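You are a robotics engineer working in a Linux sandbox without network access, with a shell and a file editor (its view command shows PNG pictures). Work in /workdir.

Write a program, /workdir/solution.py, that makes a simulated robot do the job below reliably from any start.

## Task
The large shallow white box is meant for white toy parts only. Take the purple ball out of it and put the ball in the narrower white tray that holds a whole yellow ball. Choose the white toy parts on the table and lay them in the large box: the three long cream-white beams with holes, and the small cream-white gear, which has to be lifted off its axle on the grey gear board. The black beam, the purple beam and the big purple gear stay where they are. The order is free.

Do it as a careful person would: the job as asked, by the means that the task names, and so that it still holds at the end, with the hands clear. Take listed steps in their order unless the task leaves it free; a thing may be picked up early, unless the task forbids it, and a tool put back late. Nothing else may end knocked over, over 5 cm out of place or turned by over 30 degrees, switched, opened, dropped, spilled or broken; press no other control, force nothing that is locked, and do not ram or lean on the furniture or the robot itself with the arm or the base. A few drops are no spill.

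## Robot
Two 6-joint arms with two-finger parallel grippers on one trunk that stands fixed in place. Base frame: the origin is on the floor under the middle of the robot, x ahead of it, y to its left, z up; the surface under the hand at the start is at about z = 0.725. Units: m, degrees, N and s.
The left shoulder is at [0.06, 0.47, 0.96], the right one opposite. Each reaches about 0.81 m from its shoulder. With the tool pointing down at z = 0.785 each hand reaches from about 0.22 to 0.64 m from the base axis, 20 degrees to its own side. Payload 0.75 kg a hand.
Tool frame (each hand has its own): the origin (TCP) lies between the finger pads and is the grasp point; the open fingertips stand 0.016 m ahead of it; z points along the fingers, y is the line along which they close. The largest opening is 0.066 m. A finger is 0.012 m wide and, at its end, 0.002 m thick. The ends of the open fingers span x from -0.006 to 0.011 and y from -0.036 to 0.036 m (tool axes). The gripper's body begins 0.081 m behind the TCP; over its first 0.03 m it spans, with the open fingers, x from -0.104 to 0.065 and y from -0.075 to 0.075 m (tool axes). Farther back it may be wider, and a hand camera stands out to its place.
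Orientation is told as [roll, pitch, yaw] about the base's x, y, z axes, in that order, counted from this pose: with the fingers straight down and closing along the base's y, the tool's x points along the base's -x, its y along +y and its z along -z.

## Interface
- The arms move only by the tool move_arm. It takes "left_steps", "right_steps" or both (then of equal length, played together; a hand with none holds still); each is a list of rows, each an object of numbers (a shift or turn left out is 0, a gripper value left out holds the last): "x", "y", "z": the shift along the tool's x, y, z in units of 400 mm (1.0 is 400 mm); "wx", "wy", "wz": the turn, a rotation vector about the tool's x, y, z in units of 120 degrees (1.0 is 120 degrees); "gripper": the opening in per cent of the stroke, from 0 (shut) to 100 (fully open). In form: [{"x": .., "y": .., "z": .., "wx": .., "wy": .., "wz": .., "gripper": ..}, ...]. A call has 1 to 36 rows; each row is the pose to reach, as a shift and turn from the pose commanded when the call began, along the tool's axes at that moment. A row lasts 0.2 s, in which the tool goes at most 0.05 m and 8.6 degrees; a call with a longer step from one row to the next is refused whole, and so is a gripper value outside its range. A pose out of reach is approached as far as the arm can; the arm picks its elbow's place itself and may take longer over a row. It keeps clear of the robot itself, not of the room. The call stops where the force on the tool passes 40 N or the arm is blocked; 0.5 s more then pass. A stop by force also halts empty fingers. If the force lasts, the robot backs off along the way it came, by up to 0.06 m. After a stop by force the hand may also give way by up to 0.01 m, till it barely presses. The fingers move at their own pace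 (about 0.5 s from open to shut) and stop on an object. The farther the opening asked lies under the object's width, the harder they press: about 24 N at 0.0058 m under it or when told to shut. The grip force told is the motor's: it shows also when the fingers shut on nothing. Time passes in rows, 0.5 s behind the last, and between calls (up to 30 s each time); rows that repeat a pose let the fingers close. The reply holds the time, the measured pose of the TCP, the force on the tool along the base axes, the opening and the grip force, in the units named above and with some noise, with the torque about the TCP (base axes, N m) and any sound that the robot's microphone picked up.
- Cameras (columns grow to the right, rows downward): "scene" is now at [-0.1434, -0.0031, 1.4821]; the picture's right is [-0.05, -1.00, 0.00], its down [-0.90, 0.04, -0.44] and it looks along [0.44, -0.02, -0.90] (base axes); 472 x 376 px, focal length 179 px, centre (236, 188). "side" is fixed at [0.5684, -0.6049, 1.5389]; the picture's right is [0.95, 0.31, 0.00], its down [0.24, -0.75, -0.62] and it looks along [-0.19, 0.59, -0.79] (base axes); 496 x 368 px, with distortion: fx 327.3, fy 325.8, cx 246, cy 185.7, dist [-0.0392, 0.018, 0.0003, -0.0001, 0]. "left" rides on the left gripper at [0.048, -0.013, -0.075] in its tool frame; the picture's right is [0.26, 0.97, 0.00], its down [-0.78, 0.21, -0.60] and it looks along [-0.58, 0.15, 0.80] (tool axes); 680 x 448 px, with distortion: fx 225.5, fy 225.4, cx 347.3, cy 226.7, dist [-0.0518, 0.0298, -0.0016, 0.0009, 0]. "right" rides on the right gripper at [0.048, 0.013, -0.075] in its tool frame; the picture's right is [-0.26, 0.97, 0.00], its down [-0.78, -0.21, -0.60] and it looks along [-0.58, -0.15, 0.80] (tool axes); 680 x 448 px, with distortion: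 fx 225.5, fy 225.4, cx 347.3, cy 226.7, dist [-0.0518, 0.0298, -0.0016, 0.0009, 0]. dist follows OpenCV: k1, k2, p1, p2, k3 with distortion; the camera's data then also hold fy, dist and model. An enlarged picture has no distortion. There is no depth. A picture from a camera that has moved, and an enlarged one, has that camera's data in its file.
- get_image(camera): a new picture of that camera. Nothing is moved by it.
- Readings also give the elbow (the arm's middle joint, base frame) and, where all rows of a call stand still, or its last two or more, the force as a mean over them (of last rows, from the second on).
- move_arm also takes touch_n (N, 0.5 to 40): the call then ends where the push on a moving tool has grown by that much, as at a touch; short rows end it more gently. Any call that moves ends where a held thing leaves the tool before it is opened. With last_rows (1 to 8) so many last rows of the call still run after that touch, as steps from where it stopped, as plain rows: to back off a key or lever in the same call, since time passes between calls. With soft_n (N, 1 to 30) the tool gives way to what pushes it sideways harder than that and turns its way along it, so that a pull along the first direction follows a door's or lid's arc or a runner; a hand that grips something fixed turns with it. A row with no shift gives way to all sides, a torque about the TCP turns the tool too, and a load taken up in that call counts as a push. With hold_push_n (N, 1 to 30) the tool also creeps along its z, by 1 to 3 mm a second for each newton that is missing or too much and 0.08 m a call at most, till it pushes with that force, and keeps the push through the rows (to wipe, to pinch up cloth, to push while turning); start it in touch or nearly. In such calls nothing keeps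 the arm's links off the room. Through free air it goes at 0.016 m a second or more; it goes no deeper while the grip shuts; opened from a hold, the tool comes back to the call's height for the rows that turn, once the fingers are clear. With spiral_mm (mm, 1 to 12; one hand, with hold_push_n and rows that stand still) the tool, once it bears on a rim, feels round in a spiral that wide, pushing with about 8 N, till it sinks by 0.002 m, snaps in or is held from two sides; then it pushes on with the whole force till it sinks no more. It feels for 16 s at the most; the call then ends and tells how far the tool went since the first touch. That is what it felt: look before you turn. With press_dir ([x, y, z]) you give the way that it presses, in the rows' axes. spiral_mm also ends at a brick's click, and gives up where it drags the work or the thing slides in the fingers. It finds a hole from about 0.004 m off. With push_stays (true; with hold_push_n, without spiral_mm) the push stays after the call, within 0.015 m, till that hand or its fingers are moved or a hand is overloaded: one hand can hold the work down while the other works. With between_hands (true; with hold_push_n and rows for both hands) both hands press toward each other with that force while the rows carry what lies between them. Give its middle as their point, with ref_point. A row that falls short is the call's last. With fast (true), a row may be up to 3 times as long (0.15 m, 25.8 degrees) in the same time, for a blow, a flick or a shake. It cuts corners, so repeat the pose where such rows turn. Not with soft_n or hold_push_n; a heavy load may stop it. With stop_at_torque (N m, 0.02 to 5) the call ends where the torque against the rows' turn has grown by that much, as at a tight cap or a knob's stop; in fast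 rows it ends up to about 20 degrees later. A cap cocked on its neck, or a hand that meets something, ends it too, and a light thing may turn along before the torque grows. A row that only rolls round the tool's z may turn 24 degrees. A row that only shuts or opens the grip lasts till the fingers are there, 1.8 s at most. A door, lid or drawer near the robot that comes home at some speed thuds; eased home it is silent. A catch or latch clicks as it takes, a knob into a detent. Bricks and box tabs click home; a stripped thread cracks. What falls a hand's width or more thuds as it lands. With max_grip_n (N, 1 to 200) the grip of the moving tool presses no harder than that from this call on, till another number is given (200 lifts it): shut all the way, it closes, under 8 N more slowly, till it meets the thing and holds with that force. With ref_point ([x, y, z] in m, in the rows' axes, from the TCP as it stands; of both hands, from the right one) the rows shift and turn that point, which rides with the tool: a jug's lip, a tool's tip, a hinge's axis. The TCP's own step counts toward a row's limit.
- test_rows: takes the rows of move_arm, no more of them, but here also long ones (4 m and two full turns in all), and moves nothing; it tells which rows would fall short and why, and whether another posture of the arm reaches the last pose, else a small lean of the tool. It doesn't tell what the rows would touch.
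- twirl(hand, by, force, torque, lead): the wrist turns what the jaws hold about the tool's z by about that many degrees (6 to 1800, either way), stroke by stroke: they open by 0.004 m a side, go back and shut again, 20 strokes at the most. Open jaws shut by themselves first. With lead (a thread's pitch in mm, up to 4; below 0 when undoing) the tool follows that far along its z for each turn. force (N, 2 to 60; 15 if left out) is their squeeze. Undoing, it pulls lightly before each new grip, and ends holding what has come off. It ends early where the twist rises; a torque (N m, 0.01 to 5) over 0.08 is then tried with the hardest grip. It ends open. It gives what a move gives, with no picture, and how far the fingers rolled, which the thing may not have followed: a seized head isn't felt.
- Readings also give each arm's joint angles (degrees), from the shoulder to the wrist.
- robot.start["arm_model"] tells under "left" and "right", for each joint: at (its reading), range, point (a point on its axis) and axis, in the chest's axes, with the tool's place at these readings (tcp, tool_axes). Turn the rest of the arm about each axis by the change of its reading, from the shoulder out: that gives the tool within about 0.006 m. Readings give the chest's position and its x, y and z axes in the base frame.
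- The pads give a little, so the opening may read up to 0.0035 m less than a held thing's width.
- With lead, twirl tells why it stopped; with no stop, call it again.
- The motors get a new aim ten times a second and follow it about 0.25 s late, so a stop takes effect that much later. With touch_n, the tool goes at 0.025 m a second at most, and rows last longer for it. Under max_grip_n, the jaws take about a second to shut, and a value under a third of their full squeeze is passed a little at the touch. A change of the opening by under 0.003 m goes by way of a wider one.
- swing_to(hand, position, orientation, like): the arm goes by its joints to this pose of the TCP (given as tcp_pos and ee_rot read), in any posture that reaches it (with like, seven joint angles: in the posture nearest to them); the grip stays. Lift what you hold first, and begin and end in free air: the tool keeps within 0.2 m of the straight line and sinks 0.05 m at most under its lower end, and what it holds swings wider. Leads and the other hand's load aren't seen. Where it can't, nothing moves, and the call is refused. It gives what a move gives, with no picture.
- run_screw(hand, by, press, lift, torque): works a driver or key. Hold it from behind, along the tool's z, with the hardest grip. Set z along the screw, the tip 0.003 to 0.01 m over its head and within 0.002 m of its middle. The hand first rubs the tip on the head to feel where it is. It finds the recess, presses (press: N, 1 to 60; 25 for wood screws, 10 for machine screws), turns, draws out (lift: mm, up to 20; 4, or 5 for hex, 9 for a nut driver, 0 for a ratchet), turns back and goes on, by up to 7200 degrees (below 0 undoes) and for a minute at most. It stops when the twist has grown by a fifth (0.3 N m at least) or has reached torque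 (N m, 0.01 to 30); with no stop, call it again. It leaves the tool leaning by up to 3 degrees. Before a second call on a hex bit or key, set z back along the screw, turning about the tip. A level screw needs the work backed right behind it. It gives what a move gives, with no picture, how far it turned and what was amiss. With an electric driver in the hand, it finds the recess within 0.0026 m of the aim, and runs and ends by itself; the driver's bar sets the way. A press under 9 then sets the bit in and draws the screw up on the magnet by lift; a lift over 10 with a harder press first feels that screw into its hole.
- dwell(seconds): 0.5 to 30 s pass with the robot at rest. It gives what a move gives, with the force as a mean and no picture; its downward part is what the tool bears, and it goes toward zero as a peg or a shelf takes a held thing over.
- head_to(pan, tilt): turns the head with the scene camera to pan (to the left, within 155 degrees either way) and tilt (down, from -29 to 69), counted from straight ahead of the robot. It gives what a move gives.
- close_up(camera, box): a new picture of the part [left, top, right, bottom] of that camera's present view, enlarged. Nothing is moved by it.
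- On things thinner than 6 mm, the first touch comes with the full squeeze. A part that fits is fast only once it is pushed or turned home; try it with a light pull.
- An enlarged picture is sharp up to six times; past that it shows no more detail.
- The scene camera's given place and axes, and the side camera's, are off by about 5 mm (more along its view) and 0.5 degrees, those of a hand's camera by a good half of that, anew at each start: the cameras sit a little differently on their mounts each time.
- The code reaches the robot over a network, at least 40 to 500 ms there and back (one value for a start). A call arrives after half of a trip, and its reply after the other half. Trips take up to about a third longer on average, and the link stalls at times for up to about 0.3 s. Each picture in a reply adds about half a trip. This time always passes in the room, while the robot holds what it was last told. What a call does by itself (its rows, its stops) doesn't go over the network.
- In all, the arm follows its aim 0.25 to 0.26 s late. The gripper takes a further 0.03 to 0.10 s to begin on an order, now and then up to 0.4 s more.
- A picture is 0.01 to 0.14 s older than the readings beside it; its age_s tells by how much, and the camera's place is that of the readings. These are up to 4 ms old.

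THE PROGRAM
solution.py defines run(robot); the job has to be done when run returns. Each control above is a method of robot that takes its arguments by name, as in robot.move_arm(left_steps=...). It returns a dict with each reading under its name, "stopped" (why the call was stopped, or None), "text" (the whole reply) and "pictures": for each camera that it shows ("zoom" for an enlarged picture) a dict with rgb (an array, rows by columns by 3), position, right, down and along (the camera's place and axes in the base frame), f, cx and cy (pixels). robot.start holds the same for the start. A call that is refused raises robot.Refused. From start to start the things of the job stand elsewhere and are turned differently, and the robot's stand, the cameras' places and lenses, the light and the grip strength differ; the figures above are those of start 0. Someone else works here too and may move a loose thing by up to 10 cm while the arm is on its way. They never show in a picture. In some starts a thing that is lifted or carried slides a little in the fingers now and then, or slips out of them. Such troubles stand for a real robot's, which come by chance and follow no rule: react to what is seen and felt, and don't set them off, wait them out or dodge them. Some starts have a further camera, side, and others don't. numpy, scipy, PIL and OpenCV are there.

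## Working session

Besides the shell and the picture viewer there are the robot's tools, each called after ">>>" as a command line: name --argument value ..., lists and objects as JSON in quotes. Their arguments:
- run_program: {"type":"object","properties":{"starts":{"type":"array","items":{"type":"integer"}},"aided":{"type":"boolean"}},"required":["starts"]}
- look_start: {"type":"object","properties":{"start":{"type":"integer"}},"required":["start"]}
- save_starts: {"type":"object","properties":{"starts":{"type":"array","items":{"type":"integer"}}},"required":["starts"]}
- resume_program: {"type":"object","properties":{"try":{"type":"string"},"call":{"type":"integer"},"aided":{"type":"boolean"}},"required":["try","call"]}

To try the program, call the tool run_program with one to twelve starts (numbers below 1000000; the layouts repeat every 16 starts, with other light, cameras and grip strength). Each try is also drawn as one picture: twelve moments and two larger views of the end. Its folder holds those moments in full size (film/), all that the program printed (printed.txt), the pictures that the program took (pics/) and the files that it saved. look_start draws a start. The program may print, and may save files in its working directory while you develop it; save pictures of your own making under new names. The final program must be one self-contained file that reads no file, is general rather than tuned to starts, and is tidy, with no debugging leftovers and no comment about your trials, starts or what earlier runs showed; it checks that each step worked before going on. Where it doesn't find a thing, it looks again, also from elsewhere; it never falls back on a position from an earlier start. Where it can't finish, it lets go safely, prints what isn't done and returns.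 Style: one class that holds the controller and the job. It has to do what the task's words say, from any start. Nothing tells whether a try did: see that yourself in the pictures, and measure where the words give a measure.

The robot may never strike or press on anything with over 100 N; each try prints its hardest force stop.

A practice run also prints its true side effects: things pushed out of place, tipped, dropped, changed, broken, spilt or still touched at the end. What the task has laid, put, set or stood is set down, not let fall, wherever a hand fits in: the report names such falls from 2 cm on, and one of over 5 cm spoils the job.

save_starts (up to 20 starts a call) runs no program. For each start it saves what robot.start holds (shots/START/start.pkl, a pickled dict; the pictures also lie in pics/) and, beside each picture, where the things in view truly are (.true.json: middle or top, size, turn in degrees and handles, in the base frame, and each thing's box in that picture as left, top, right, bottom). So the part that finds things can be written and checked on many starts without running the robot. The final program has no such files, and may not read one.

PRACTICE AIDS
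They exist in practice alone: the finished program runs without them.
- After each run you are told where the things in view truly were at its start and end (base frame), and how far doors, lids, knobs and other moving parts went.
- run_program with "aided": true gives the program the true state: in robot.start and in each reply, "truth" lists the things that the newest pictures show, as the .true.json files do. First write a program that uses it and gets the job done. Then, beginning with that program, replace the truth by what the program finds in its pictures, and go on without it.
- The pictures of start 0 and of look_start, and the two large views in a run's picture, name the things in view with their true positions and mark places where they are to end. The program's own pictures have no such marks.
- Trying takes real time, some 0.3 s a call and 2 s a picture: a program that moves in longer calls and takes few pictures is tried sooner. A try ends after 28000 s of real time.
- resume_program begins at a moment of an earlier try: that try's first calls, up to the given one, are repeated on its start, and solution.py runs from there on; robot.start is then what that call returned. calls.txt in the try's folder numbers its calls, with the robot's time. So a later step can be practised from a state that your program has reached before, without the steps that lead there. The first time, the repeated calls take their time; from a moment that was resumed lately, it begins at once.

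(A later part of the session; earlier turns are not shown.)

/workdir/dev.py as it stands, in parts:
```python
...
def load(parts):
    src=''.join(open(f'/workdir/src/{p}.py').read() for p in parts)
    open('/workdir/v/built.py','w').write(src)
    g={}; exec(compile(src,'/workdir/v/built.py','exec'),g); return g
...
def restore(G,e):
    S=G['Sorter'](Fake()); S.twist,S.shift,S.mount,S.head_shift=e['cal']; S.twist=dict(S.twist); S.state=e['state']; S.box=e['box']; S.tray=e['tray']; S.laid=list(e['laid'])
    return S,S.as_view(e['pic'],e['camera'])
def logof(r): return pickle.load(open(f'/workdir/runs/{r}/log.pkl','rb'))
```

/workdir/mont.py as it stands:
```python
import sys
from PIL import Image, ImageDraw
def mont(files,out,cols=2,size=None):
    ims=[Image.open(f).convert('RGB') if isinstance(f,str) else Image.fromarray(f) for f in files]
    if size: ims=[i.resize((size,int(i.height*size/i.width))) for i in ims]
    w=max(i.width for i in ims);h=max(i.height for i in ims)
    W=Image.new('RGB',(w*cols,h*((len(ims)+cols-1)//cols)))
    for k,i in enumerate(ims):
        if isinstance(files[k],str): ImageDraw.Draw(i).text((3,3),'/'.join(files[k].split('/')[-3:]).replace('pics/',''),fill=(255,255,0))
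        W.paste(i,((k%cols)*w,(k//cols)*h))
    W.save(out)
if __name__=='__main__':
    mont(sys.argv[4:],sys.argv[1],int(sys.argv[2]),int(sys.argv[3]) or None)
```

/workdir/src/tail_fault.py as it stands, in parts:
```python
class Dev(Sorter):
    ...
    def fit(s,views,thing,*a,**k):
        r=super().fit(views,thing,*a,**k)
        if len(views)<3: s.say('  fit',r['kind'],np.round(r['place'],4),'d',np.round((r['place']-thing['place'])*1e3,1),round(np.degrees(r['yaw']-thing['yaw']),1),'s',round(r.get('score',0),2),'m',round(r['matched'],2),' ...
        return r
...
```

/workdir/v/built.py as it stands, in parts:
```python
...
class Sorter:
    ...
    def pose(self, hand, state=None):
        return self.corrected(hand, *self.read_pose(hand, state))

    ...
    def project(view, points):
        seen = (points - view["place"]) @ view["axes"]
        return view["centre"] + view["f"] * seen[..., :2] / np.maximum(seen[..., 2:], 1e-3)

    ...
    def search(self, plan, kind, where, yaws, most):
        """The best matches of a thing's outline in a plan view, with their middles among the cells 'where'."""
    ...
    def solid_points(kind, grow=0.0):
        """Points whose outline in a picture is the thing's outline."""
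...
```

```bash
cd /workdir && cat src/survey.py src/plan.py
```

```text
    # ---------------------------------------------------------------- the map

    @staticmethod
    def sure(things, score=0.68, matched=0.75):
        return [thing for thing in things if thing["score"] > score and thing["matched"] > matched]

    def head_views(self):
        return [self.shoot("scene", tile) for tile in HEAD_TILES]

    def things(self):
        known = [self.box, self.tray, self.ball, self.yellow, self.gear] + self.beams + self.board + self.laid
        return [thing for thing in known if thing is not None]

    def level_head(self):
        """Turn the head to the table, and correct its camera's place along its view by the apparent size of the box."""
        for hand in SIDE:
            self.park(hand)
        self.state = self.robot.head_to(pan=0, tilt=55)
        views = self.head_views()
        for box in self.sure(self.find(views, "box", TABLE, most=2, height_doubt=0.012))[:1]:
            along = views[0]["axes"][:, 2]
            self.head_shift += along * (TABLE - self.fit(views, box, 0.005, 0.012)["place"][2]) / along[2]
        self.levelled = True

    def survey(self):
        """Make the map anew from the head camera's views; a ball last seen in its tray stays if it is hidden now."""
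        views = self.head_views()
        delivered = (self.tray, self.yellow, self.ball) if self.ball_is_home() else None
        self.box = self.tray = self.yellow = self.ball = self.gear = None
        self.beams = []
        self.add_to_map(views)
        if delivered and not self.ball:
            self.tray, self.yellow, self.ball = delivered
        self.map_clutter(self.without(views, self.things()))

    def ball_is_home(self):
        return bool(self.ball and self.tray and outside(self.tray, self.ball["place"]) < -0.015)

    def add_to_map(self, views):
        """Look in these views for whatever the map lacks."""
        def first(things):
            return next(iter(things), None)

        self.box = self.box or first(self.sure(self.find(views, "box", TABLE, most=2)))
        beside = self.without(views, [self.box])
        if not self.yellow:
            for tray in ([self.tray] if self.tray else self.sure(self.find(beside, "tray", TABLE, most=2))):
                balls = self.sure(self.find(views, "yellow ball", TABLE + FLOOR, tray, 0.1, most=2), 0.6, 0.6)
                self.yellow = first(ball for ball in balls if outside(tray, ball["place"]) < -0.015)
                self.tray = tray if self.yellow else self.tray or tray
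                if self.yellow:
                    break
        self.ball = self.ball or first(self.sure(self.find(views, "ball", TABLE + FLOOR, most=2), 0.62, 0.6))
        beside = self.without(beside, [self.tray, self.ball, self.yellow])
        if not self.gear:
            self.find_gears(beside)
        beside = self.without(beside, self.board + [self.gear])
        if self.box:
            self.update_laid(self.find_laid(views), from_head=len(views) > 1)
        for beam in self.sure(self.find(beside, "beam", TABLE, most=5), 0.68, 0.85):
            if all(outside(known, beam["place"]) > 0.012 for known in self.beams + self.laid):
                self.beams.append(beam)

    def update_laid(self, found, from_head):
        """Take over what a view shows in the box, unless it shows fewer parts than are known to lie there."""
        for kind in ("beam", "gear"):
            now = [dict(part, leaning=from_head and part.get("leaning")) for part in found if part["kind"] == kind]
            others = [part for part in self.laid if part["kind"] != kind]
            gain = len(now) + len(others) - len(self.laid)
            if gain > 0 or (gain == 0 and from_head):
                self.laid = others + now

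    def find_gears(self, views):
        """Find the white gear, on its axle or off it, and lay out the board round the big gear."""
        big = self.sure(self.find(views, "big gear", GEAR_SEAT, most=1), 0.7, 0.6)
        small = self.sure(self.find(views, "gear", GEAR_SEAT, most=2), 0.8, 0.6)
        yaw = self.board[0]["yaw"] if self.board else None
        if small and big:
            apart = small[0]["place"] - big[0]["place"]
            if abs(np.linalg.norm(apart) - GEAR_SPACING) < 0.006:
                self.gear, yaw = dict(small[0], seated=True), np.arctan2(apart[1], apart[0])
        if big and yaw is not None:
            x, y = big[0]["place"][:2]
            step = GEAR_SPACING * np.array([np.cos(yaw), np.sin(yaw)])
            self.board = [make_thing("board", *([x, y] + step / 2), TABLE, yaw), big[0]]
            if not self.gear:
                self.board.append(make_thing("axle", *([x, y] + step), TABLE))
        for level in (RAIL, TABLE) if small and not self.gear else ():
            for gear in self.sure(self.find(views, "gear", level, small[0], 0.05, 1), 0.8, 0.6):
                on_board = self.board and outside(self.board[0], gear["place"]) < 0.004
                self.gear = self.gear or (gear if on_board or level == TABLE else None)

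    @staticmethod
    def ridge(image, yaw, cells=6.3):
        """How far an image stands above its values so many cells to both sides of a line that lies at this yaw."""
        step = (cells * turn(2, yaw)[:2, 1]).round().astype(int)
        return image - np.maximum(np.roll(image, step, (0, 1)), np.roll(image, -step, (0, 1)))

    def box_view(self, views):
        """A plan view of the box with its lightness, its cream tint, the free floor and each cell's way beyond the rim."""
        area = (self.box["place"][:2, None] + [-0.17, 0.17]).ravel()
        plan = self.plan_view(views, TABLE + FLOOR + 0.006, area, 0.0015)
        eye, colour = views[0]["place"], np.where(plan["seen"][..., None], np.log(plan["rgb"] + 12), np.nan)
        at_rim = (eye[2] - TABLE - SHAPES["box"][3]) / (eye[2] - plan["height"])
        beyond = outside(self.box, eye[:2] + at_rim * (plan["grid"] - eye[:2]))
        return dict(plan, light=colour.mean(axis=2), tint=cv2.GaussianBlur(colour @ [0.5, 0.5, -1.0], (5, 5), 1.0),
                    floor=plan["seen"] & (beyond < -0.005) & (outside(self.box, plan["grid"]) < -0.007), beyond=beyond)

    def find_laid(self, views):
        """The parts in the white box, told from its smooth floor by their holes and their tint."""
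        plan = self.box_view(views)
        grid, floor, cell = plan["grid"], plan["floor"], plan["cell"]
        holes = np.min([self.ridge(-plan["light"], yaw, 3) for yaw in np.arange(4) * np.pi / 4], axis=0) > 0.1
        holes = cv2.dilate((holes & floor).astype(np.uint8), np.ones((4, 4), np.uint8)) > 0
        marks = {yaw: holes | (self.ridge(np.where(floor, plan["tint"], np.nan), yaw) > 0.018)
                 for yaw in np.radians(np.arange(0, 180, 1.5))}
        found = []
        for _ in range(3):
            lanes = (self.fullest_lane(grid[marked & floor], yaw) for yaw, marked in marks.items())
            votes, points, yaw = max(lanes, key=lambda lane: lane[0])
            if votes * cell**2 / 0.006 > 0.065:
                found.append(self.beam_in_box(plan, points, yaw))
                floor &= outside(found[-1], grid) > 0.004
        disc = cv2.getStructuringElement(cv2.MORPH_ELLIPSE, (7, 7))
        gaps = cv2.morphologyEx(np.where(floor, plan["light"], 0), cv2.MORPH_BLACKHAT, disc) > 0.13
        rough = cv2.morphologyEx((floor & gaps).astype(np.uint8), cv2.MORPH_CLOSE, disc)
        depth = cell * cv2.distanceTransform(rough, cv2.DIST_L2, 5)
        if depth.max() > 0.0115:
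            found.append(make_thing("gear", *grid.reshape(-1, 2)[depth.argmax()], TABLE + FLOOR))
        return found

    def fullest_lane(self, points, yaw):
        """The strip of 6 mm at this yaw that holds the most of these points: their number, the points and the yaw."""
        lanes = ((points - self.box["place"][:2]) @ turn(2, yaw)[:2, 1] / 0.002 + 100).astype(int)
        votes = np.convolve(np.bincount(lanes, minlength=200), [0.5, 1, 1, 0.5], "same")
        return votes.max(), points[np.abs(lanes - votes.argmax()) < 3], yaw

    def beam_in_box(self, plan, points, yaw):
        """The beam that covers these points; it is leaning if it goes on up the wall and over the rim."""
        beam = make_thing("beam", *points.mean(axis=0), TABLE + FLOOR, yaw)
        along, across = np.moveaxis(to_local(beam, plan["grid"]), -1, 0)
        lane = (np.abs(along) < 0.11) & (np.abs(across) < 0.004)
        wall = lane & (np.abs(plan["beyond"] + 0.012) < 0.007) & (self.ridge(plan["tint"], yaw) > 0.018)
        rim = lane & (np.abs(plan["beyond"] - 0.004) < 0.004) & (self.ridge(plan["light"], yaw) > 0.1)
        if wall.sum() > 15 and rim.sum() > 4:
            upward = np.sign(along[rim].mean())
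            low_end = np.percentile(upward * to_local(beam, points)[:, 0], 2)
            beam.update(place=to_map(beam, np.array([upward * (low_end + 0.068), 0.0, 0.0])), leaning=True)
        return beam

    def map_clutter(self, views):
        """Distance maps of whatever else differs from the table: low things, bulky things and the tall printer."""
        def opened(mask, size):
            return cv2.morphologyEx(mask.astype(np.uint8), cv2.MORPH_OPEN, np.ones((size, size), np.uint8))

        def large(mask):
            _, labels, stats, _ = cv2.connectedComponentsWithStats(mask)
            return (stats[labels, cv2.CC_STAT_AREA] * CELL**2 > 0.025) & (mask > 0)

        plan = self.plan_view(views, TABLE + 0.004)
        seen = plan["seen"]
        colour = np.log(plan["rgb"] + 12)
        change = colour - np.median(colour[seen & (np.linalg.norm(plan["grid"] - [0.45, 0.1], axis=-1) < 0.3)], axis=0)
        lighter = seen & (cv2.blur(change.mean(axis=2), (3, 3)) > 0.22)
        walls = large(opened(lighter, 6))
        printer = np.argwhere(walls & (plan["grid"][..., 1] > 0.3) & (plan["grid"][..., 0] < 0.8))
        tall = np.zeros(seen.shape, np.uint8)
        if len(printer):
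            cv2.fillConvexPoly(tall, cv2.convexHull(printer[:, ::-1].astype(np.int32)), 1)
        table = seen & ~walls & (np.abs(change.mean(axis=2)) < 0.35) & (np.ptp(change, axis=2) < 0.15)
        layers = cv2.blur(np.dstack([change * table[..., None], table]), (61, 61))
        change -= layers[..., :3] / (layers[..., 3:] + 0.01)
        vivid = seen & ~walls & ((change.mean(axis=2) > 0.3) | (np.ptp(change, axis=2) > 0.25))
        dark = seen & (change.mean(axis=2) < -0.35)
        masks = (opened(vivid | dark, 2), opened(vivid, 12), tall)
        self.clutter = [CELL * cv2.distanceTransform((mask == 0).astype(np.uint8), cv2.DIST_L2, 3) for mask in masks]

    def refresh(self, container):
        """See whether the box or the tray has been moved, and carry what lies in it along in the map."""
        views = self.head_views()
        kind = container["kind"]
        now = self.fit(views, container, 0.005)
        if now["matched"] < 0.7 and now["visible"] > 0.15:
            found = self.sure(self.find(views, kind, TABLE, container, 0.14, most=2), 0.6)
            self.require(found, f"the {kind} is no longer to be seen")
            now = dict(found[0], yaw=container["yaw"] + wrap(found[0]["yaw"] - container["yaw"], np.pi))
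        elif np.linalg.norm(now["place"] - container["place"]) < 0.004 or now["visible"] < 0.3:
            return container

        def along(thing):
            place = np.r_[to_map(now, to_local(container, thing["place"])), thing["place"][2]]
            return dict(thing, place=place, yaw=thing["yaw"] + now["yaw"] - container["yaw"])

        if kind == "box":
            self.box, self.laid = now, [along(thing) for thing in self.laid]
        else:
            found = self.sure(self.find(views, "yellow ball", TABLE + FLOOR, now, 0.1, most=1), 0.6)
            self.tray, self.yellow = now, found[0] if found else self.yellow and along(self.yellow)
        return now

    # ---------------------------------------------------------------- planning

    def attitudes(self, hand, target, headings, pitches, rolls=(0,)):
        """Tool axes for headings counted from the arm's direction to a target, pitches outward and rolls (degrees)."""
        heading, pitch, roll = np.radians(list(itertools.product(headings, pitches, rolls))).T
        return turn(2, self.bearing(hand, target) + heading) @ turn(1, -pitch) @ turn(0, roll) @ POINT_DOWN

    def bearing(self, hand, target):
        way = target - self.shoulder[hand]
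        return np.arctan2(way[1], way[0])

    def lean(self, hand, target, axes):
        """A small cost for leaning the tool and for turning it out of the arm's plane."""
        heading = wrap(np.arctan2(-axes[..., 1, 0], -axes[..., 0, 0]) - self.bearing(hand, target))
        return 1.5 * axes[..., 2, 0] ** 2 + 25 * axes[..., 2, 1] ** 2 + 0.1 * heading**2

    def strain(self, hand, place, axes):
        """A cost for postures near full stretch, near the wrist's singularity or near a joint's limit."""
        _, lift, elbow, swing, bend, roll = np.moveaxis(np.degrees(self.solve(hand, place, axes)), -1, 0)
        excess = [(50 - elbow) / 13, (30 - elbow) / 3, (elbow - 145) / 8, (lift - 68) / 5, (30 - bend) / 12,
                  (bend - 115) / 6, (np.abs(swing) - 80) / 20, (np.abs(roll) - 100) / 25]
        return (np.maximum(excess, 0) ** 2).sum(axis=0)

    def clearance(self, hand, points, skip=None):
        """How far points lie beside or above everything that stands on the table, and the robot's platform."""
        z = points[..., 2]
        read = points - self.shift[hand]
        gap = np.maximum(np.maximum(read[..., 0] - PLATFORM_FRONT, read[..., 2] - PLATFORM_TOP), PLATFORM_BOTTOM - z)
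        for thing in self.things():
            if thing is skip or (thing["kind"] == "board" and skip and skip["place"][2] > RAIL - 0.01):
                continue
            height = SHAPES[thing["kind"]][3]
            above, beside = z - thing["place"][2] - height, outside(thing, points)
            if thing["kind"] in ("box", "tray"):
                beside = np.maximum(beside, -beside - 0.002 - WALL_SLOPE * np.clip(-above / height, 0, 1))
            gap = np.minimum(gap, np.maximum(beside, above))
        for distance, height in zip(self.clutter, (0.010, 0.045)):
            gap = np.minimum(gap, np.maximum(self.look_up(distance, points), z - TABLE - height))
        return gap

    @staticmethod
    def look_up(layer, points):
        cells = np.clip(((points[..., :2] - [AREA[0], AREA[2]]) / CELL).round().astype(int), 0, np.array(layer.shape) - 1)
        return layer[cells[..., 0], cells[..., 1]]

    def cost(self, hand, place, axes, opening, skip=None, load=None):
        """A cost for tool poses, by the arm's strain and the room left round the fingers, the hand and its load."""
        def placed(points):
            return place[:, None] + points @ np.swapaxes(axes, 1, 2)

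        def lack(gap, wanted):
            gap = gap.min(axis=1)
            return 6 * np.maximum(1 - gap / wanted, 0) ** 2 + 6 * (gap < 0.001)

        depths, halves, thicks = np.array(FINGER[::-1]).T
        fingers = [(x * np.interp(z, depths, halves), side * (opening / 2 + np.interp(z, depths, thicks)), z)
                   for z in (0.016, 0.006, -0.004, -0.015, -0.030, -0.050) for x in (-1, 1) for side in (-1, 1)]
        body = placed(BODY)
        total = self.strain(hand, place, axes) + lack(self.clearance(hand, placed(np.array(fingers)), skip), 0.012)
        total += lack(np.minimum(self.clearance(hand, body, skip), body[..., 2] - TABLE), 0.028)
        if load is not None:
            total += lack(self.clearance(hand, placed(load), skip), 0.018)
        if self.clutter:
            wrist = place - self.links[hand][2] * axes[..., 2]
            forearm = wrist[:, None] + np.linspace(0, 0.5, 6)[:, None] * (self.shoulder[hand] - wrist)[:, None]
            gap = np.hstack([self.look_up(self.clutter[2], body), self.look_up(self.clutter[2], forearm) - 0.04])
            total += lack(gap, 0.07)
        return total

    @staticmethod
    def fingertip_depth(axes, opening):
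        """How far below the TCP the fingers reach."""
        return -0.016 * axes[..., 2, 2] + 0.005 * np.abs(axes[..., 2, 0]) + (opening / 2 + 0.001) * np.abs(axes[..., 2, 1])

    def grasps(self, hand, thing):
        """Tool poses that hold a thing, with their costs."""
        kind = thing["kind"]
        opening, ahead = GRIPS[kind][:2]
        middle = thing["place"] + SHAPES[kind][3] / 2 * UP
        if kind == "beam":
            heading = np.degrees(thing["yaw"] - self.bearing(hand, middle))
            axes = self.attitudes(hand, middle, (heading, heading + 180), np.arange(-25, 41, 5), (-14, -7, 0, 7, 14))
            offsets = np.tile([-0.03, -0.015, 0.0, 0.015, 0.03], len(axes))
            axes = np.repeat(axes, 5, axis=0)
            place = middle - ahead * axes[..., 2] + offsets[:, None] * turn(2, thing["yaw"])[:, 0]
            place[:, 2] = thing["place"][2] + self.fingertip_depth(axes, SHAPES[kind][1])
        else:
            rolls = (-12, -6, 0, 6, 12) if thing.get("seated") else (0,)
            axes = self.attitudes(hand, middle, np.arange(-100, 101, 5), np.arange(-20, 49, 4), rolls)
            slides = (-0.007, 0.0, 0.007) if kind == "ball" else (0.0,)
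            offsets, axes = np.tile(slides, len(axes)), np.repeat(axes, len(slides), axis=0)
            place = middle - ahead * axes[..., 2] + offsets[:, None] * axes[..., 1]
            if kind == "gear" and not thing.get("seated"):
                place = middle - 0.012 * axes[..., 2]
                place[:, 2] = thing["place"][2] + self.fingertip_depth(axes, opening)
        cost = self.cost(hand, place, axes, opening, thing)
        tips = place[:, None] + [(0, -opening / 2, 0.016), (0, opening / 2, 0.016)] @ np.swapaxes(axes, 1, 2)
        for container in filter(None, (self.box, self.tray)):
            cost += HOPELESS * (outside(container, tips) * outside(container, middle) < 0).any(axis=1)
        if thing.get("seated"):
            tips = np.array(list(itertools.product((-0.006, 0.006), (-0.022, 0.022), (0.004, 0.016))))
            gap = outside(self.board[1], place[:, None] + tips @ np.swapaxes(axes, 1, 2)).min(axis=1)
            cost += 14 * np.maximum(1 - gap / 0.015, 0) ** 2
        for tried in self.setbacks(thing):
            cost += 2 * ((axes * tried["axes"]).sum(axis=(1, 2)) > 2.85)
        return place, axes, cost + self.lean(hand, middle, axes) + (20000 if kind == "ball" else 600) * offsets**2

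    @staticmethod
    def load_points(thing, place, axes):
        """The lower outline of a thing, in the axes of the tool that holds it."""
        rim = outline(thing["kind"], count=20)[0]
        return (to_map(thing, np.c_[rim, np.zeros(len(rim))]) - place) @ axes

    def best_spot(self, hand, thing, place, axes, container, toward=None):
        """Where in a container to set down a thing held by this tool pose: cost, tool place, tool axes and the thing."""
        kind = thing["kind"]
        middle = thing["place"] + SHAPES[kind][3] / 2 * UP
        floor = np.array(SHAPES[container["kind"]][:2]) / 2 - WALL_SLOPE - 0.002
        if kind == "beam":
            sets = [(container["yaw"] + quarter * np.pi / 2, (0.086, 0.018)[::(-1) ** quarter]) for quarter in range(4)]
            sets = [(turn(2, yaw - thing["yaw"]), yaw, room) for yaw, room in sets]
        elif kind == "gear":
            sets = [(change, 0.0, (0.036, 0.036)) for change in turn(2, np.radians(np.arange(-120, 121, 24)))]
        else:
            sets = [(goal @ axes.T, 0.0, (0.036, 0.036))
                    for goal in self.attitudes(hand, container["place"], np.arange(-75, 76, 25), np.arange(-10, 46, 9))]
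        spots, turns, yaws = [], [], []
        for change, yaw, room in sets:
            ranges = [np.linspace(-free, free, 1 + 2 * int(free / (0.007 if kind == "beam" else 0.016)))
                      if free > 0.016 else [0.0] for free in floor - room]
            for spot in itertools.product(*ranges):
                spots.append(spot), turns.append(change), yaws.append(yaw)
        spots, turns = np.array(spots), np.array(turns)
        rests = to_map(container, np.c_[spots, np.full(len(spots), FLOOR)])
        goals, goal_axes = rests + SHAPES[kind][3] / 2 * UP + turns @ (place - middle), turns @ axes
        opening = min(OPENING, SHAPES[kind][1] + 0.012)
        goals[:, 2] = np.maximum(goals[:, 2], TABLE + FLOOR + self.fingertip_depth(goal_axes, SHAPES[kind][1]))
        cost = self.cost(hand, goals, goal_axes, opening, thing) + self.lean(hand, container["place"], goal_axes)
        rims = rests[:, None] + np.c_[outline(kind, count=24)[0], np.zeros(24)] @ np.swapaxes(turn(2, yaws), 1, 2)
        gap = self.clearance(hand, rims, thing).min(axis=1)
        gap = np.minimum(gap, rims[..., 0].min(axis=1) - self.shift[hand][0] - PLATFORM_FRONT - 0.005)
        cost += 6 * np.maximum(1 - gap / 0.022, 0) ** 2 + 6 * (gap < 0.001)
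        row = [part for part in self.laid if part["kind"] == kind == "beam" and not part.get("leaning")]
        if toward is not None or row:
            distance = np.linalg.norm(rests - (row[0]["place"] if row else toward), axis=1)
            cost += 40 * (distance - distance.min())
        elif kind == "beam":
            cost -= 30 * outside(container, rests)
        k = cost.argmin()
        return cost[k], goals[k], goal_axes[k], make_thing(kind, *rests[k], yaws[k])

    def best_grasp(self, thing, container, hands=tuple(SIDE), toward=None):
        """The cheapest way to bring a thing into a container: cost, hand, tool place and tool axes."""
        best = (np.inf, None, None, None)
        for hand in hands:
            place, axes, cost = self.grasps(hand, thing)
            leans = [tuple(lean) for lean in np.round(axes[:, 2, :2] * (thing["kind"] != "ball"), 2)]
            tried = collections.Counter()
            for k in np.argsort(cost):
                if cost[k] >= min(best[0], HOPELESS) or sum(tried.values()) > 40:
                    break
                if tried[leans[k]] < (4 if thing["kind"] == "beam" else 1):
                    tried[leans[k]] += 1
                    total = cost[k] + self.best_spot(hand, thing, place[k], axes[k], container, toward)[0]
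                    best = min(best, (total, hand, place[k], axes[k]), key=lambda plan: plan[0])
        return best

    def route(self, hand, place, axes, thing=None, load=None):
        """Poses that lead to a goal: up, across at the lowest height that leaves room, and down."""
        start = self.pose(hand)
        opening = self.state[hand + "_width"]
        best = (np.inf, None)
        bulges = np.array([(0, 0, 0), (0.06, 0, 0), (-0.08, 0, 0), (0.12, 0, 0), (-0.07, -0.09, 0), (0, -0.11, 0)])
        for level, bulge in itertools.product(np.r_[0.76:0.85:0.01, 0.88, 0.95], bulges * [1, SIDE[hand], 1]):
            ends = [(np.r_[p[:2], max(p[2], level)], a) for p, a in (start, (place, axes))]
            if bulge.any():
                halfway = self.line(hand, *ends, 1.0)
                _, middle_axes = self.corrected(hand, *self.forward(hand, halfway[(len(halfway) - 1) // 2])[:2])
                ends.insert(1, ((ends[0][0] + ends[1][0]) / 2 + bulge, middle_axes))
            price = 12 * (level - 0.76) + 6 * np.linalg.norm(bulge)
            if price < best[0]:
                rows = np.vstack([self.solve(hand, *ends[0])] + [self.line(hand, a, b, 0.05) for a, b in zip(ends, ends[1:])])
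                places, turned = self.corrected(hand, *self.forward(hand, rows)[:2])
                price += self.cost(hand, places, turned, opening, thing, load).max()
                if load is not None:
                    price += 200 * max(0.0, TABLE + 0.02 - (places[:, None, 2] + turned[:, 2] @ load.T).min())
                best = min(best, (price, ends), key=lambda way: way[0])
        return best[1]
```

```bash
cd /workdir && cat src/tail_dev.py; echo -----; cat src/tail_fault.py | tail -45; echo ----; cat dev.py; echo ----; cat t13.py; echo; cat tr.sh sv.sh; ls runs | tail -30
```

```text
class Dev(Sorter):
    def __init__(s, robot):
        s.log=[]; s.lines=[]; s.T=[]
        super().__init__(robot)
    def say(s,*a):
        s.lines.append(f"{s.state['time']:6.1f} "+' '.join(str(x) for x in a))
    def picture(s,camera,box):
        lens = s.robot.start["pictures"][camera]
        edges = np.tile([lens["cx"], lens["cy"]], 2) + lens["f"] * np.array(box)
        edges = np.clip(edges, 0, np.tile(lens["rgb"].shape[1::-1], 2)).round().astype(int)
        r=s.robot.close_up(camera=camera, box=edges.tolist())
        s.T=r.get('truth',[])
        s.log.append(dict(camera=camera,pic=r["pictures"]["zoom"],truth=s.T,state={k:v for k,v in s.state.items() if k not in('pictures','truth')},
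            cal=(dict(s.twist),{h:v.copy() for h,v in s.shift.items()},{h:v.copy() for h,v in s.mount.items()},s.head_shift.copy()),laid=list(s.laid),box=s.box,tray=s.tray,tag=getattr(s,'tag','')))
        return r["pictures"]["zoom"]
    def send(s,hand,commands,opening=None):
        r=super().send(hand,commands,opening)
        if hasattr(s,'steps'): s.steps.append((s.pose(hand)[0][2],s.state[hand+'_wrist_force'][2]))
        if r or opening is not None: s.say('  send',hand[0],'open' if opening is not None else '',opening,'w',s.state[hand+'_width'],'p',np.round(s.pose(hand)[0],4),'F',s.state[hand+'_wrist_force'],(r or '')[:150])
        if 'sound' in s.state['text'] or 'hear' in s.state['text']: s.say('  SOUND',[l for l in s.state['text'].split('\n') if 'sound' in l or 'hear' in l])
        return r
    def go(s,hand,place,axes,**o):
        r=super().go(hand,place,axes,**o)
        s.say('  go',hand[0],np.round(place,3),'err',np.round((s.pose(hand)[0]-place)*1e3,1),'q',np.degrees(s.joints(hand)).round().astype(int),'w',s.state[hand+'_width'],'F',s.state[hand+'_wrist_force'])
        return r
    def touch_down(s,hand,place,axes,*k):
        s.steps=[]; r=super().touch_down(hand,place,axes,*k); s.say('  touch err',np.round((s.pose(hand)[0]-place)*1e3,1),s.state[hand+'_wrist_force'],[(round(float(z-place[2])*1e3,1),f) for z,f in s.steps]); return r
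    def fit(s,views,thing,*a,**k):
        r=super().fit(views,thing,*a,**k)
        if len(views)<3: s.say('  fit',r['kind'],np.round(r['place'],4),'d',np.round((r['place']-thing['place'])*1e3,1),round(np.degrees(r['yaw']-thing['yaw']),1),'s',round(r.get('score',0),2),'m',round(r['matched'],2),'v',round(r['visible'],2),'pic',len(s.log)-1)
        return r
    def add_to_map(s,v):
        super().add_to_map(v)
        s.say('SURVEY pic',len(s.log)-3,*[f"{t['kind']}({t['place'][0]:.3f},{t['place'][1]:.3f},{np.degrees(t['yaw']):.0f}|{t.get('score',0):.2f},{t.get('matched',0):.2f})" for t in s.things() if t['kind'] not in('board','axle')])
    def survey(s):
        s.tag='survey'; super().survey()
    def resemblance(s,*a):
        r=super().resemblance(*a); s.say('BOARD',round(float(r),2),'pic',len(s.log)-1); return r
    def calibrate(s,hand):
        s.tag='cal'; super().calibrate(hand)
        s.say('CAL',hand,'twist',Rotation.from_matrix(s.twist[hand]).as_rotvec(degrees=True).round(1),'shift',(s.shift[hand]*1e3).round(1),'mount',(s.mount[hand]*1e3).round(1))
    def best_grasp(s,thing,container,*a):
        r=super().best_grasp(thing,container,*a)
        s.say('PLAN',thing['kind'],container['kind'],round(r[0],2),r[1],*( [np.round(r[2]-thing['place'],3),'pitch',round(np.degrees(np.arcsin(-r[3][2,0]))),'roll',round(np.degrees(np.arcsin(r[3][2,1]))),'head',round(np.degrees(np.arctan2(-r[3][1,0],-r[3][0,0])))] if r[1] else []))
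        return r
    def take(s,*a):
        s.tag='take'; return super().take(*a)
    def put(s,*a):
        s.tag='put'; s.say('PUT'); return super().put(*a)
    def check_laid(s,hand,rest):
        s.tag='laid'; s.say('LAID',rest['kind'],np.round(rest['place'],3),round(np.degrees(rest['yaw'])),'pic',len(s.log)); super().check_laid(hand,rest)
    def scout(s):
        s.tag='scout'; s.say('SCOUT'); return super().scout()
    def refresh(s,c):
        r=super().refresh(c)
        if r is not c: s.say('MOVED',c['kind'],np.round((r['place']-c['place'])*1e3),round(np.degrees(r['yaw']-c['yaw']),1))
        return r
    def do_next_task(s):
        try: return super().do_next_task()
        except RuntimeError: raise
        except Exception:
            import traceback; s.say('CRASH',traceback.format_exc()[-900:]); raise
    def require(s,c,t):
        if not c: s.say('TROUBLE',t,'pic',len(s.log)-1)
        super().require(c,t)


def run(robot):
    import pickle,traceback
    np.set_printoptions(suppress=True,linewidth=200)
    s=Dev(robot)
    try: s.work()
    except Exception: print(traceback.format_exc()[-700:])
    open('trace.txt','w').write('\n'.join(s.lines)+'\n')
    pickle.dump(s.log,open('log.pkl','wb'))
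-----
        super().require(c,t)


class Fault(Dev):
    def __init__(s,robot):
        super().__init__(robot)
        s.rng=np.random.default_rng(int(robot.start['pictures']['scene']['rgb'].astype(np.int64).sum())+SEED)
        s.left=dict(DROPS); s.drop=None
    def put(s,hand,thing,place,axes,container,toward=None):
        k=thing['kind']
        if s.left.get(k,0)>0 and getattr(s,'just',None)!=k:
            s.left[k]-=1; s.just=k
            s.drop=(place[:2].copy(),s.rng.uniform(0,0.9)*np.linalg.norm(container['place'][:2]-place[:2]))
        else:
            s.just=None
            if s.rng.random()<SHIFTS:
                a=s.rng.uniform(0,6.28); d=s.rng.uniform(.02,.1)*np.array([np.cos(a),np.sin(a),0])
                if (container['place']+d)[0]>.25:
                    s.say('FAULT map',container['kind'],np.round(d*1e3))
                    for t in [container]+(s.laid if container is s.box else [s.yellow]): t['place']=t['place']+d
        try: return super().put(hand,thing,place,axes,container,toward)
        finally: s.drop=None
    def follow(s,hand,path):
        if s.drop:
            p=s.forward(hand,np.array(path))[0]+s.shift[hand]
            far=np.flatnonzero(np.linalg.norm(p[:,:2]-s.drop[0],axis=1)>=s.drop[1])
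            if len(far):
                s.drop=None
                super().follow(hand,path[:far[0]+1])
                s.say('FAULT drop at',np.round(s.pose(hand)[0],3))
                s.grip(hand,min(.066,s.state[hand+'_width']+.02)); s.grip(hand,0.0)
                return 'the held thing left the tool'
        return super().follow(hand,path)

SEED=0; DROPS=dict(ball=1,beam=3,gear=1); SHIFTS=0.1


def run(robot):
    import pickle,traceback
    np.set_printoptions(suppress=True,linewidth=200)
    s=Fault(robot)
    try: s.work()
    except Exception: print(traceback.format_exc()[-700:])
    open('trace.txt','w').write('\n'.join(s.lines)+'\n')
    pickle.dump(s.log,open('log.pkl','wb'))
----
import numpy as np, pickle, glob, cv2, importlib, sys, time
from mont import mont
np.set_printoptions(suppress=True,linewidth=220,precision=1)
def load(parts):
    src=''.join(open(f'/workdir/src/{p}.py').read() for p in parts)
    open('/workdir/v/built.py','w').write(src)
    g={}; exec(compile(src,'/workdir/v/built.py','exec'),g); return g
class Fake:
    def __init__(s): s.start=pickle.load(open('/workdir/shots/0/start.pkl','rb'))
def setstate(G,S,h,p,R,w=.066):
    from scipy.spatial.transform import Rotation
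    st=dict(S.state); st[h+'_tcp_pos']=list(p); st[h+'_ee_rot']=list(Rotation.from_matrix(R@G['POINT_DOWN']).as_euler('xyz',degrees=True)); st[h+'_width']=w
    st[h+'_elbow']=S.forward(h,S.inverse(h,np.array(p),R))[2]; S.state=st
def parked(G,S):
    for h,sg in G['SIDE'].items(): setstate(G,S,h,[.25,.4*sg,1.08],G['turn'](2,-.35*sg)@G['POINT_DOWN'])
def truth(T,name):
    o={}
    for t in T:
        if t['name'] in (name,'white '+name):
            t=dict(t,centre=t.get('centre',t.get('top'))); o.setdefault(tuple(np.round(t['centre'][:2],2)),t)
    return list(o.values())
def overlay(G,S,view,things,spin=np.eye(3)):
    im=view['rgb'].copy(); im[view['clear']==0]//=2; im[view['clear']==0,2]+=60
    v=dict(view,place=view['pivot']+spin@(view['place']-view['pivot']),axes=spin@view['axes'])
    for t in things:
        u=S.project(v,G['to_map'](t,S.solid_points(t['kind'])))
        cv2.polylines(im,[cv2.convexHull((u*16).round().astype(np.int32))],True,(255,0,0),1,cv2.LINE_AA,4)
    return im
def restore(G,e):
    S=G['Sorter'](Fake()); S.twist,S.shift,S.mount,S.head_shift=e['cal']; S.twist=dict(S.twist); S.state=e['state']; S.box=e['box']; S.tray=e['tray']; S.laid=list(e['laid'])
    return S,S.as_view(e['pic'],e['camera'])
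def logof(r): return pickle.load(open(f'/workdir/runs/{r}/log.pkl','rb'))
----
import sys
from dev import *
r=sys.argv[1]; L=logof(r)
ims=[L[int(k)]['pic']['rgb'] for k in sys.argv[2:]]
mont(ims,'v/a.png',2 if len(ims)<5 else 3)

#!/bin/sh
# usage: tr.sh RUN [pattern]
grep -E "${2:-PLAN|BOARD|TROUBLE|CAL|MOVED|SCOUT|SOUND|stopped|seen off|touch}" /workdir/runs/$1/trace.txt | cut -c1-${3:-170} | sed 's/  */ /g'
#!/bin/sh
# compact trace: sv.sh RUN FROM TO
awk -v a=${2:-0} -v b=${3:-9999} '$1>=a && $1<=b' /workdir/runs/$1/trace.txt | grep -E "${4:-FAULT|PLAN|LAID|TROUBLE|MOVED|SCOUT|CRASH|SURVEY}" | sed -E 's/  */ /g; s/(box|tray|yellow ball|big gear|ball)\([^)]*\) ?//g; s/\|0.00,0.00//g; s/\[[^]]*\] pitch/p/' | cut -c1-220
017_start23
017_start25
017_start28
017_start30
017_start31
017_start33
017_start38
017_start40
018_start1003
018_start123460
018_start2005
018_start3010
018_start4016
018_start5017
018_start54329
018_start60006
018_start70011
018_start777774
018_start80012
018_start912343
019_start0
019_start3
019_start4
019_start6
020_start0
020_start11
020_start13
020_start3
020_start4
020_start7
```

```bash
cd /workdir && grep -nE "PLAN|TROUBLE|fit beam|FAULT" runs/020_start13/trace.txt | cut -c1-170 | sed 's/  */ /g' | head -60; python3 t13.py 020_start13 21 22 26 27
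```

```text
6: 11.1 PLAN ball tray 1.11 left [-0. 0. 0.028] pitch 16 roll 0 head -57
17: 27.8 PLAN ball tray 0.95 left [-0. 0. 0.028] pitch 16 roll 0 head -57
31: 54.4 FAULT drop at [0.551 0.246 0.811]
35: 58.7 TROUBLE it slipped out of the fingers pic 12
42: 70.0 PLAN beam box 1.58 right [-0.003 -0. 0.017] pitch 15 roll 0 head 5
53: 85.8 PLAN beam box 1.64 right [-0.018 -0.002 0.017] pitch 15 roll 0 head 5
56: 94.7 fit beam [ 0.5956 -0.1772 0.7271] d [-3.8 0.5 2.1] -0.2 s 0.99 m 0.96 v 1.0 pic 21
59: 99.0 fit beam [ 0.5956 -0.1772 0.7271] d [0. 0. 0.] 0.0 s 0.99 m 0.0 v 0.04 pic 22
60: 99.0 TROUBLE the beam does not lie between the fingers pic 22
66: 109.3 PLAN beam box 3.64 right [-0.018 -0.002 0.017] pitch 15 roll 0 head 5
70: 122.5 fit beam [ 0.5952 -0.177 0.7271] d [-5.3 -0.4 2.1] -0.1 s 0.99 m 0.95 v 1.0 pic 26
73: 126.8 fit beam [ 0.5952 -0.177 0.7271] d [0. 0. 0.] 0.0 s 1.0 m 0.0 v 0.06 pic 27
74: 126.8 TROUBLE the beam does not lie between the fingers pic 27
80: 136.9 PLAN beam box 1.3 right [0. 0. 0.016] pitch 0 roll 0 head 5
83: 148.8 fit beam [ 0.4973 -0.2393 0.7267] d [-2.7 -1.4 1.8] 0.2 s 0.99 m 0.98 v 1.0 pic 31
86: 153.0 fit beam [ 0.4947 -0.2404 0.728 ] d [-2.6 -1.1 1.3] 0.4 s 0.99 m 0.78 v 0.61 pic 32
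94: 167.6 FAULT drop at [ 0.461 -0.203 0.792]
98: 170.8 TROUBLE it slipped out of the fingers pic 32
104: 179.8 PLAN beam box 1.29 right [0. 0. 0.016] pitch 0 roll 0 head 36
107: 191.7 fit beam [ 0.4674 -0.2005 0.7263] d [-2.9 -0.6 1.3] 0.2 s 0.99 m 0.98 v 1.0 pic 36
110: 196.0 fit beam [ 0.4646 -0.2042 0.7276] d [-2.8 -3.7 1.3] 0.2 s 0.99 m 0.64 v 0.6 pic 37
130: 233.6 PLAN beam box 1.46 right [0. 0. 0.016] pitch 0 roll 0 head 68
133: 245.8 fit beam [ 0.3148 -0.2519 0.7261] d [-0.1 -3.3 1.2] -0.4 s 0.99 m 0.98 v 1.0 pic 45
136: 250.0 fit beam [ 0.3125 -0.2606 0.7273] d [-2.3 -8.7 1.2] 0.5 s 0.99 m 0.66 v 0.63 pic 46
144: 265.8 FAULT drop at [ 0.355 -0.064 0.787]
148: 269.0 TROUBLE it slipped out of the fingers pic 46
157: 287.7 fit beam [ 0.1806 -0.557 0.725 ] d [ 0.6 -3. 0. ] 1.5 s 0.78 m 0.98 v 1.0 pic 50
158: 287.7 fit beam [ 0.1809 -0.0466 0.725 ] d [ 2.9 9.4 -0. ] -3.8 s 0.66 m 0.59 v 0.52 pic 50
159: 287.7 fit beam [ 0.574 -0.1784 0.725 ] d [ 0. -0.4 -0. ] -1.7 s 0.65 m 0.69 v 0.48 pic 50
161: 287.7 PLAN beam box inf None
162: 287.7 TROUBLE no arm can bring the beam there pic 50
170: 302.5 fit beam [ 0.1808 -0.557 0.7251] d [ 0.8 -3. 0.1] 1.1 s 0.76 m 0.8 v 1.0 pic 54
171: 302.5 fit beam [ 0.1808 -0.046 0.725 ] d [ 2.8 8. -0. ] -3.8 s 0.65 m 0.59 v 0.53 pic 54
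172: 302.5 fit beam [ 0.5759 -0.1776 0.725 ] d [-0.1 0.4 -0. ] 2.5 s 0.64 m 0.71 v 0.46 pic 54
175: 309.2 fit beam [0.18 0.0061 0.725 ] d [2. 8.1 0. ] -1.3 s 0.72 m 0.53 v 1.0 pic 55
176: 309.2 fit beam [0.1778 0.0758 0.725 ] d [ 1.8 -2.2 0. ] -1.1 s 0.61 m 0.51 v 0.89 pic 55
179: 315.2 fit beam [ 0.5919 -0.1794 0.725 ] d [-4.1 -1.4 0. ] -0.6 s 1.0 m 1.0 v 1.0 pic 56
180: 315.2 fit beam [ 0.8959 -0.2829 0.725 ] d [-0.1 3.1 -0. ] 2.3 s 0.59 m 0.54 v 0.87 pic 56
181: 315.2 fit beam [ 0.506 -0.06 0.725] d [0. 0. 0.] 0.0 s 0.58 m 0.0 v 0.62 pic 56
182: 315.2 fit beam [ 0.613 -0.4757 0.725 ] d [3. 0.3 0. ] 0.5 s 0.56 m 0.59 v 1.0 pic 56
183: 315.2 fit beam [ 0.5166 -0.1864 0.725 ] d [ 0.6 -2.4 -0. ] 2.3 s 0.55 m 0.47 v 1.0 pic 56
186: 318.8 fit beam [ 0.5938 -0.1809 0.725 ] d [-6.2 -0.9 -0. ] -0.7 s 0.99 m 0.99 v 1.0 pic 57
187: 318.8 fit beam [0.504 0.004 0.725] d [0. 0. 0.] 0.0 s 0.65 m 0.0 v 0.12 pic 57
188: 318.8 fit beam [ 0.4985 -0.0767 0.725 ] d [-5.5 -0.7 -0. ] -0.1 s 0.64 m 1.0 v 0.22 pic 57
189: 318.8 fit beam [0.5626 0.465 0.725 ] d [-5.4 -9. 0. ] 2.3 s 0.62 m 0.5 v 0.86 pic 57
190: 318.8 fit beam [0.5537 0.4961 0.725 ] d [-0.3 0.1 -0. ] 2.5 s 0.57 m 0.51 v 0.46 pic 57
195: 331.1 fit beam [ 0.5893 -0.1766 0.725 ] d [-6.7 5.4 0. ] 0.9 s 0.69 m 1.0 v 0.32 pic 58
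196: 331.1 fit beam [ 0.5032 -0.1825 0.725 ] d [-14.8 7.5 0. ] -2.1 s 0.67 m 1.0 v 0.36 pic 58
197: 331.1 fit beam [ 0.5123 -0.1817 0.725 ] d [-3.7 -1.7 0. ] 9.5 s 0.65 m 1.0 v 0.39 pic 58
198: 331.1 fit beam [0.1853 0.2868 0.725 ] d [ 3.3 0.8 -0. ] 3.4 s 0.59 m 0.5 v 0.94 pic 58
199: 331.1 fit beam [ 0.1683 -0.1501 0.725 ] d [-3.7 -0.1 -0. ] 0.3 s 0.58 m 1.0 v 0.41 pic 58
202: 338.0 fit beam [0.5388 0.3384 0.725 ] d [-1.2 -3.6 0. ] -0.7 s 0.7 m 1.0 v 0.39 pic 59
203: 338.0 fit beam [0.1926 0.1102 0.725 ] d [ 6.6 -13.8 0. ] 8.9 s 0.6 m 0.66 v 0.37 pic 59
204: 338.0 fit beam [0.6088 0.4411 0.725 ] d [6.8 5.1 0. ] -1.8 s 0.57 m 0.54 v 0.49 pic 59
205: 338.0 fit beam [0.5661 0.335 0.725 ] d [-5.9 7. -0. ] 10.9 s 0.56 m 1.0 v 0.29 pic 59
206: 338.0 fit beam [0.222 0.132 0.725] d [0. 0. 0.] 0.0 s 0.56 m 0.0 v 0.31 pic 59
208: 338.0 PLAN beam box inf None
209: 338.0 TROUBLE no arm can bring the beam there pic 59
218: 354.5 fit beam [ 0.1799 -0.5598 0.7251] d [-2.1 -1.8 0.1] -1.2 s 0.71 m 0.57 v 1.0 pic 63
219: 354.5 fit beam [ 0.1808 -0.0443 0.725 ] d [2.8 9.7 0. ] -3.9 s 0.65 m 0.6 v 0.5 pic 63
```

View /workdir/v/a.png

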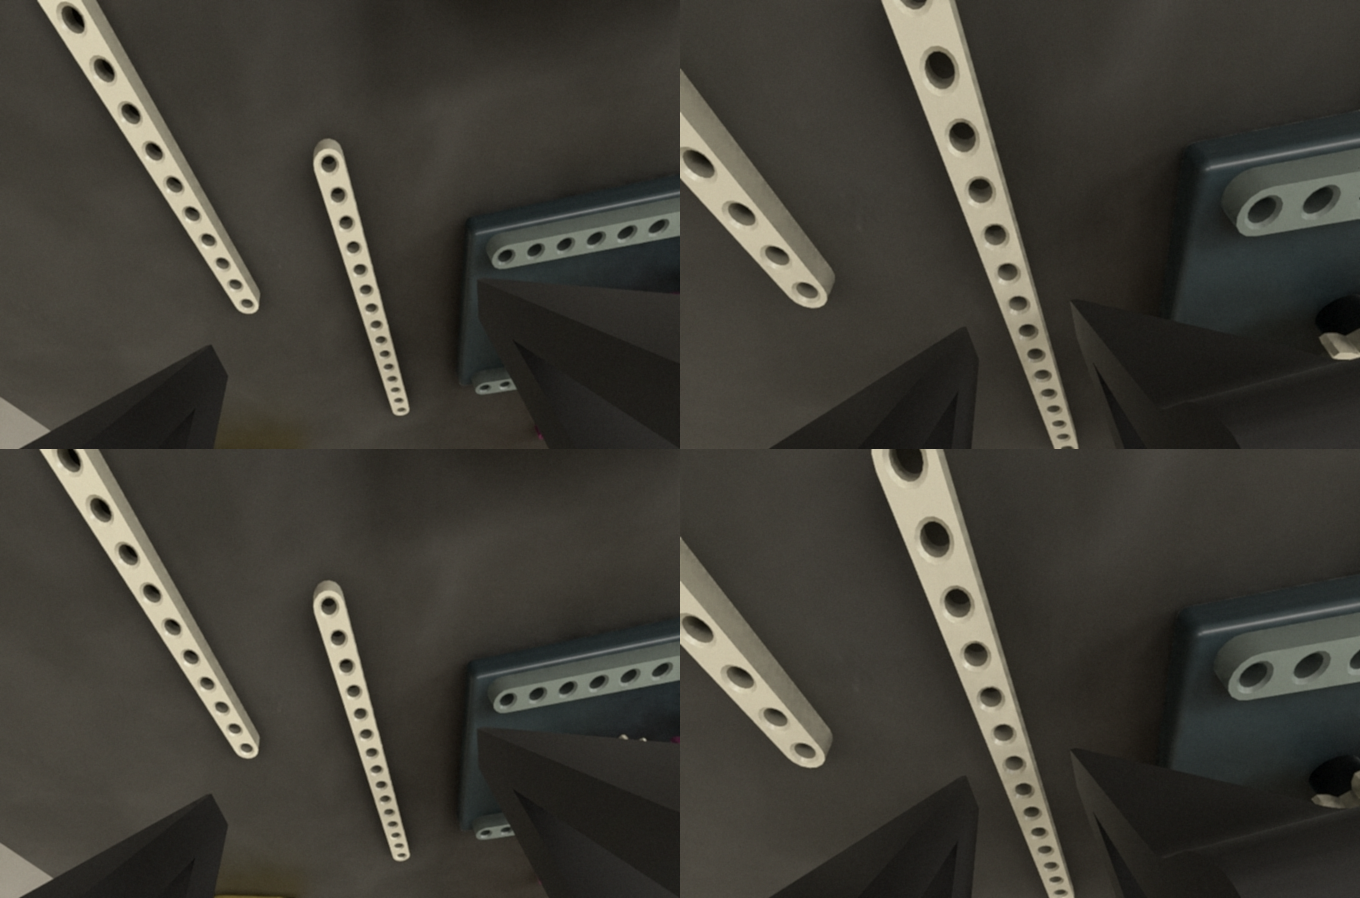

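```bash
cd /workdir && cp -r src src_020 && cat > t22.py <<'EOF'
import sys,re
from dev import *
G=load(['head','motion','vision','calib','survey','plan','job'])
# refit every close view of logged runs with the present code; compare with what the run got
out=[]
for r in sorted(glob.glob('runs/%s_*'%sys.argv[1])):
    r=r.split('/')[1]; L=logof(r); lines=open(f'runs/{r}/trace.txt').read().split('\n')
    yaw=None
    for i,l in enumerate(lines):
        m=re.search(r'fit (beam|gear|ball) \[(.*?)\] d \[(.*?)\] (\S+) s \S+ m (\S+) v (\S+) pic (\d+)',l)
        if not m: continue
        k=int(m[7]); e=L[k]
        if e['tag']!='take' or e['camera']=='scene' or L[k-1]['tag']!='take' or L[k-1]['camera']=='scene': continue
        kind=m[1]; p=np.array(m[2].split(),float); d=np.array(m[3].split(),float)/1e3
        S,v=restore(G,e); ax=S.pose(e['camera'])[1]
        th=G['make_thing'](kind,*(p-d),np.arctan2(ax[1,1],ax[0,1])+np.pi/2)
        f=S.fit([v],th,0.007,G['GRIPS'][kind].height_doubt,yaw_doubt=.03)
        dd=(f['place']-p)@ax*1e3
        out.append((kind,dd[1],f['matched']-float(m[5]),f['matched'],f['visible']))
        if abs(dd[1])>.7 or f['matched']<.6 or f['visible']<.3: print(r,k,kind,'diff tool',dd,'m',m[5],round(f['matched'],2),'v',m[6],round(f['visible'],2))
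for kind in ('beam','gear','ball'):
    a=np.array([o[1:] for o in out if o[0]==kind]); print(kind,len(a),'rms',a[:,0].std().round(2),'dm',a[:,1].mean().round(3),'min m',a[:,2].min().round(2),'min v',a[:,3].min().round(2))
EOF
python3 - <<'EOF'
from dev import *
G=load(['head','motion','vision','calib','survey','plan','job'])
e=logof('020_start13')[22]; S,v=restore(G,e)
th=G['make_thing']('beam',.5956,-.1772,.7271,np.radians(5)); P=G['to_map'](th,S.solid_points('beam'))
print('depth',((P-v['place'])@v['axes'][:,2]).min(), 'pixels',S.project(v,P).min(0),S.project(v,P).max(0),v['rgb'].shape)
EOF
python3 t22.py 017; python3 t22.py 020
```

```text
depth 0.05587743752568565 pixels [234.4 -37.9] [394.3 453.8] (449, 680, 3)
017_start40 48 beam diff tool [ 32.    2.5 -11.3] m 1.0 1.0 v 0.53 0.32
beam 36 rms 0.42 dm -0.001 min m 0.72 min v 0.32
gear 12 rms 0.02 dm 0.002 min m 0.72 min v 0.88
ball 12 rms 0.03 dm -0.001 min m 0.87 min v 1.0
020_start0 65 gear diff tool [0. 0. 0.] m 0.0 0.0 v 1.0 1.0
020_start13 22 beam diff tool [ 71.8  -2.  -19.2] m 0.0 1.0 v 0.04 0.2
020_start13 27 beam diff tool [0. 0. 0.] m 0.0 0.0 v 0.06 0.03
020_start13 91 beam diff tool [ 0.8  0.8 -3.2] m 0.96 0.98 v 0.22 0.74
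020_start4 31 beam diff tool [-63.7   4.8  25. ] m 1.0 0.11 v 0.47 0.38
beam 27 rms 1.01 dm 0.003 min m 0.0 min v 0.03
gear 9 rms 0.03 dm 0.002 min m 0.0 min v 0.91
ball 10 rms 0.03 dm 0.001 min m 0.89 min v 1.0
```

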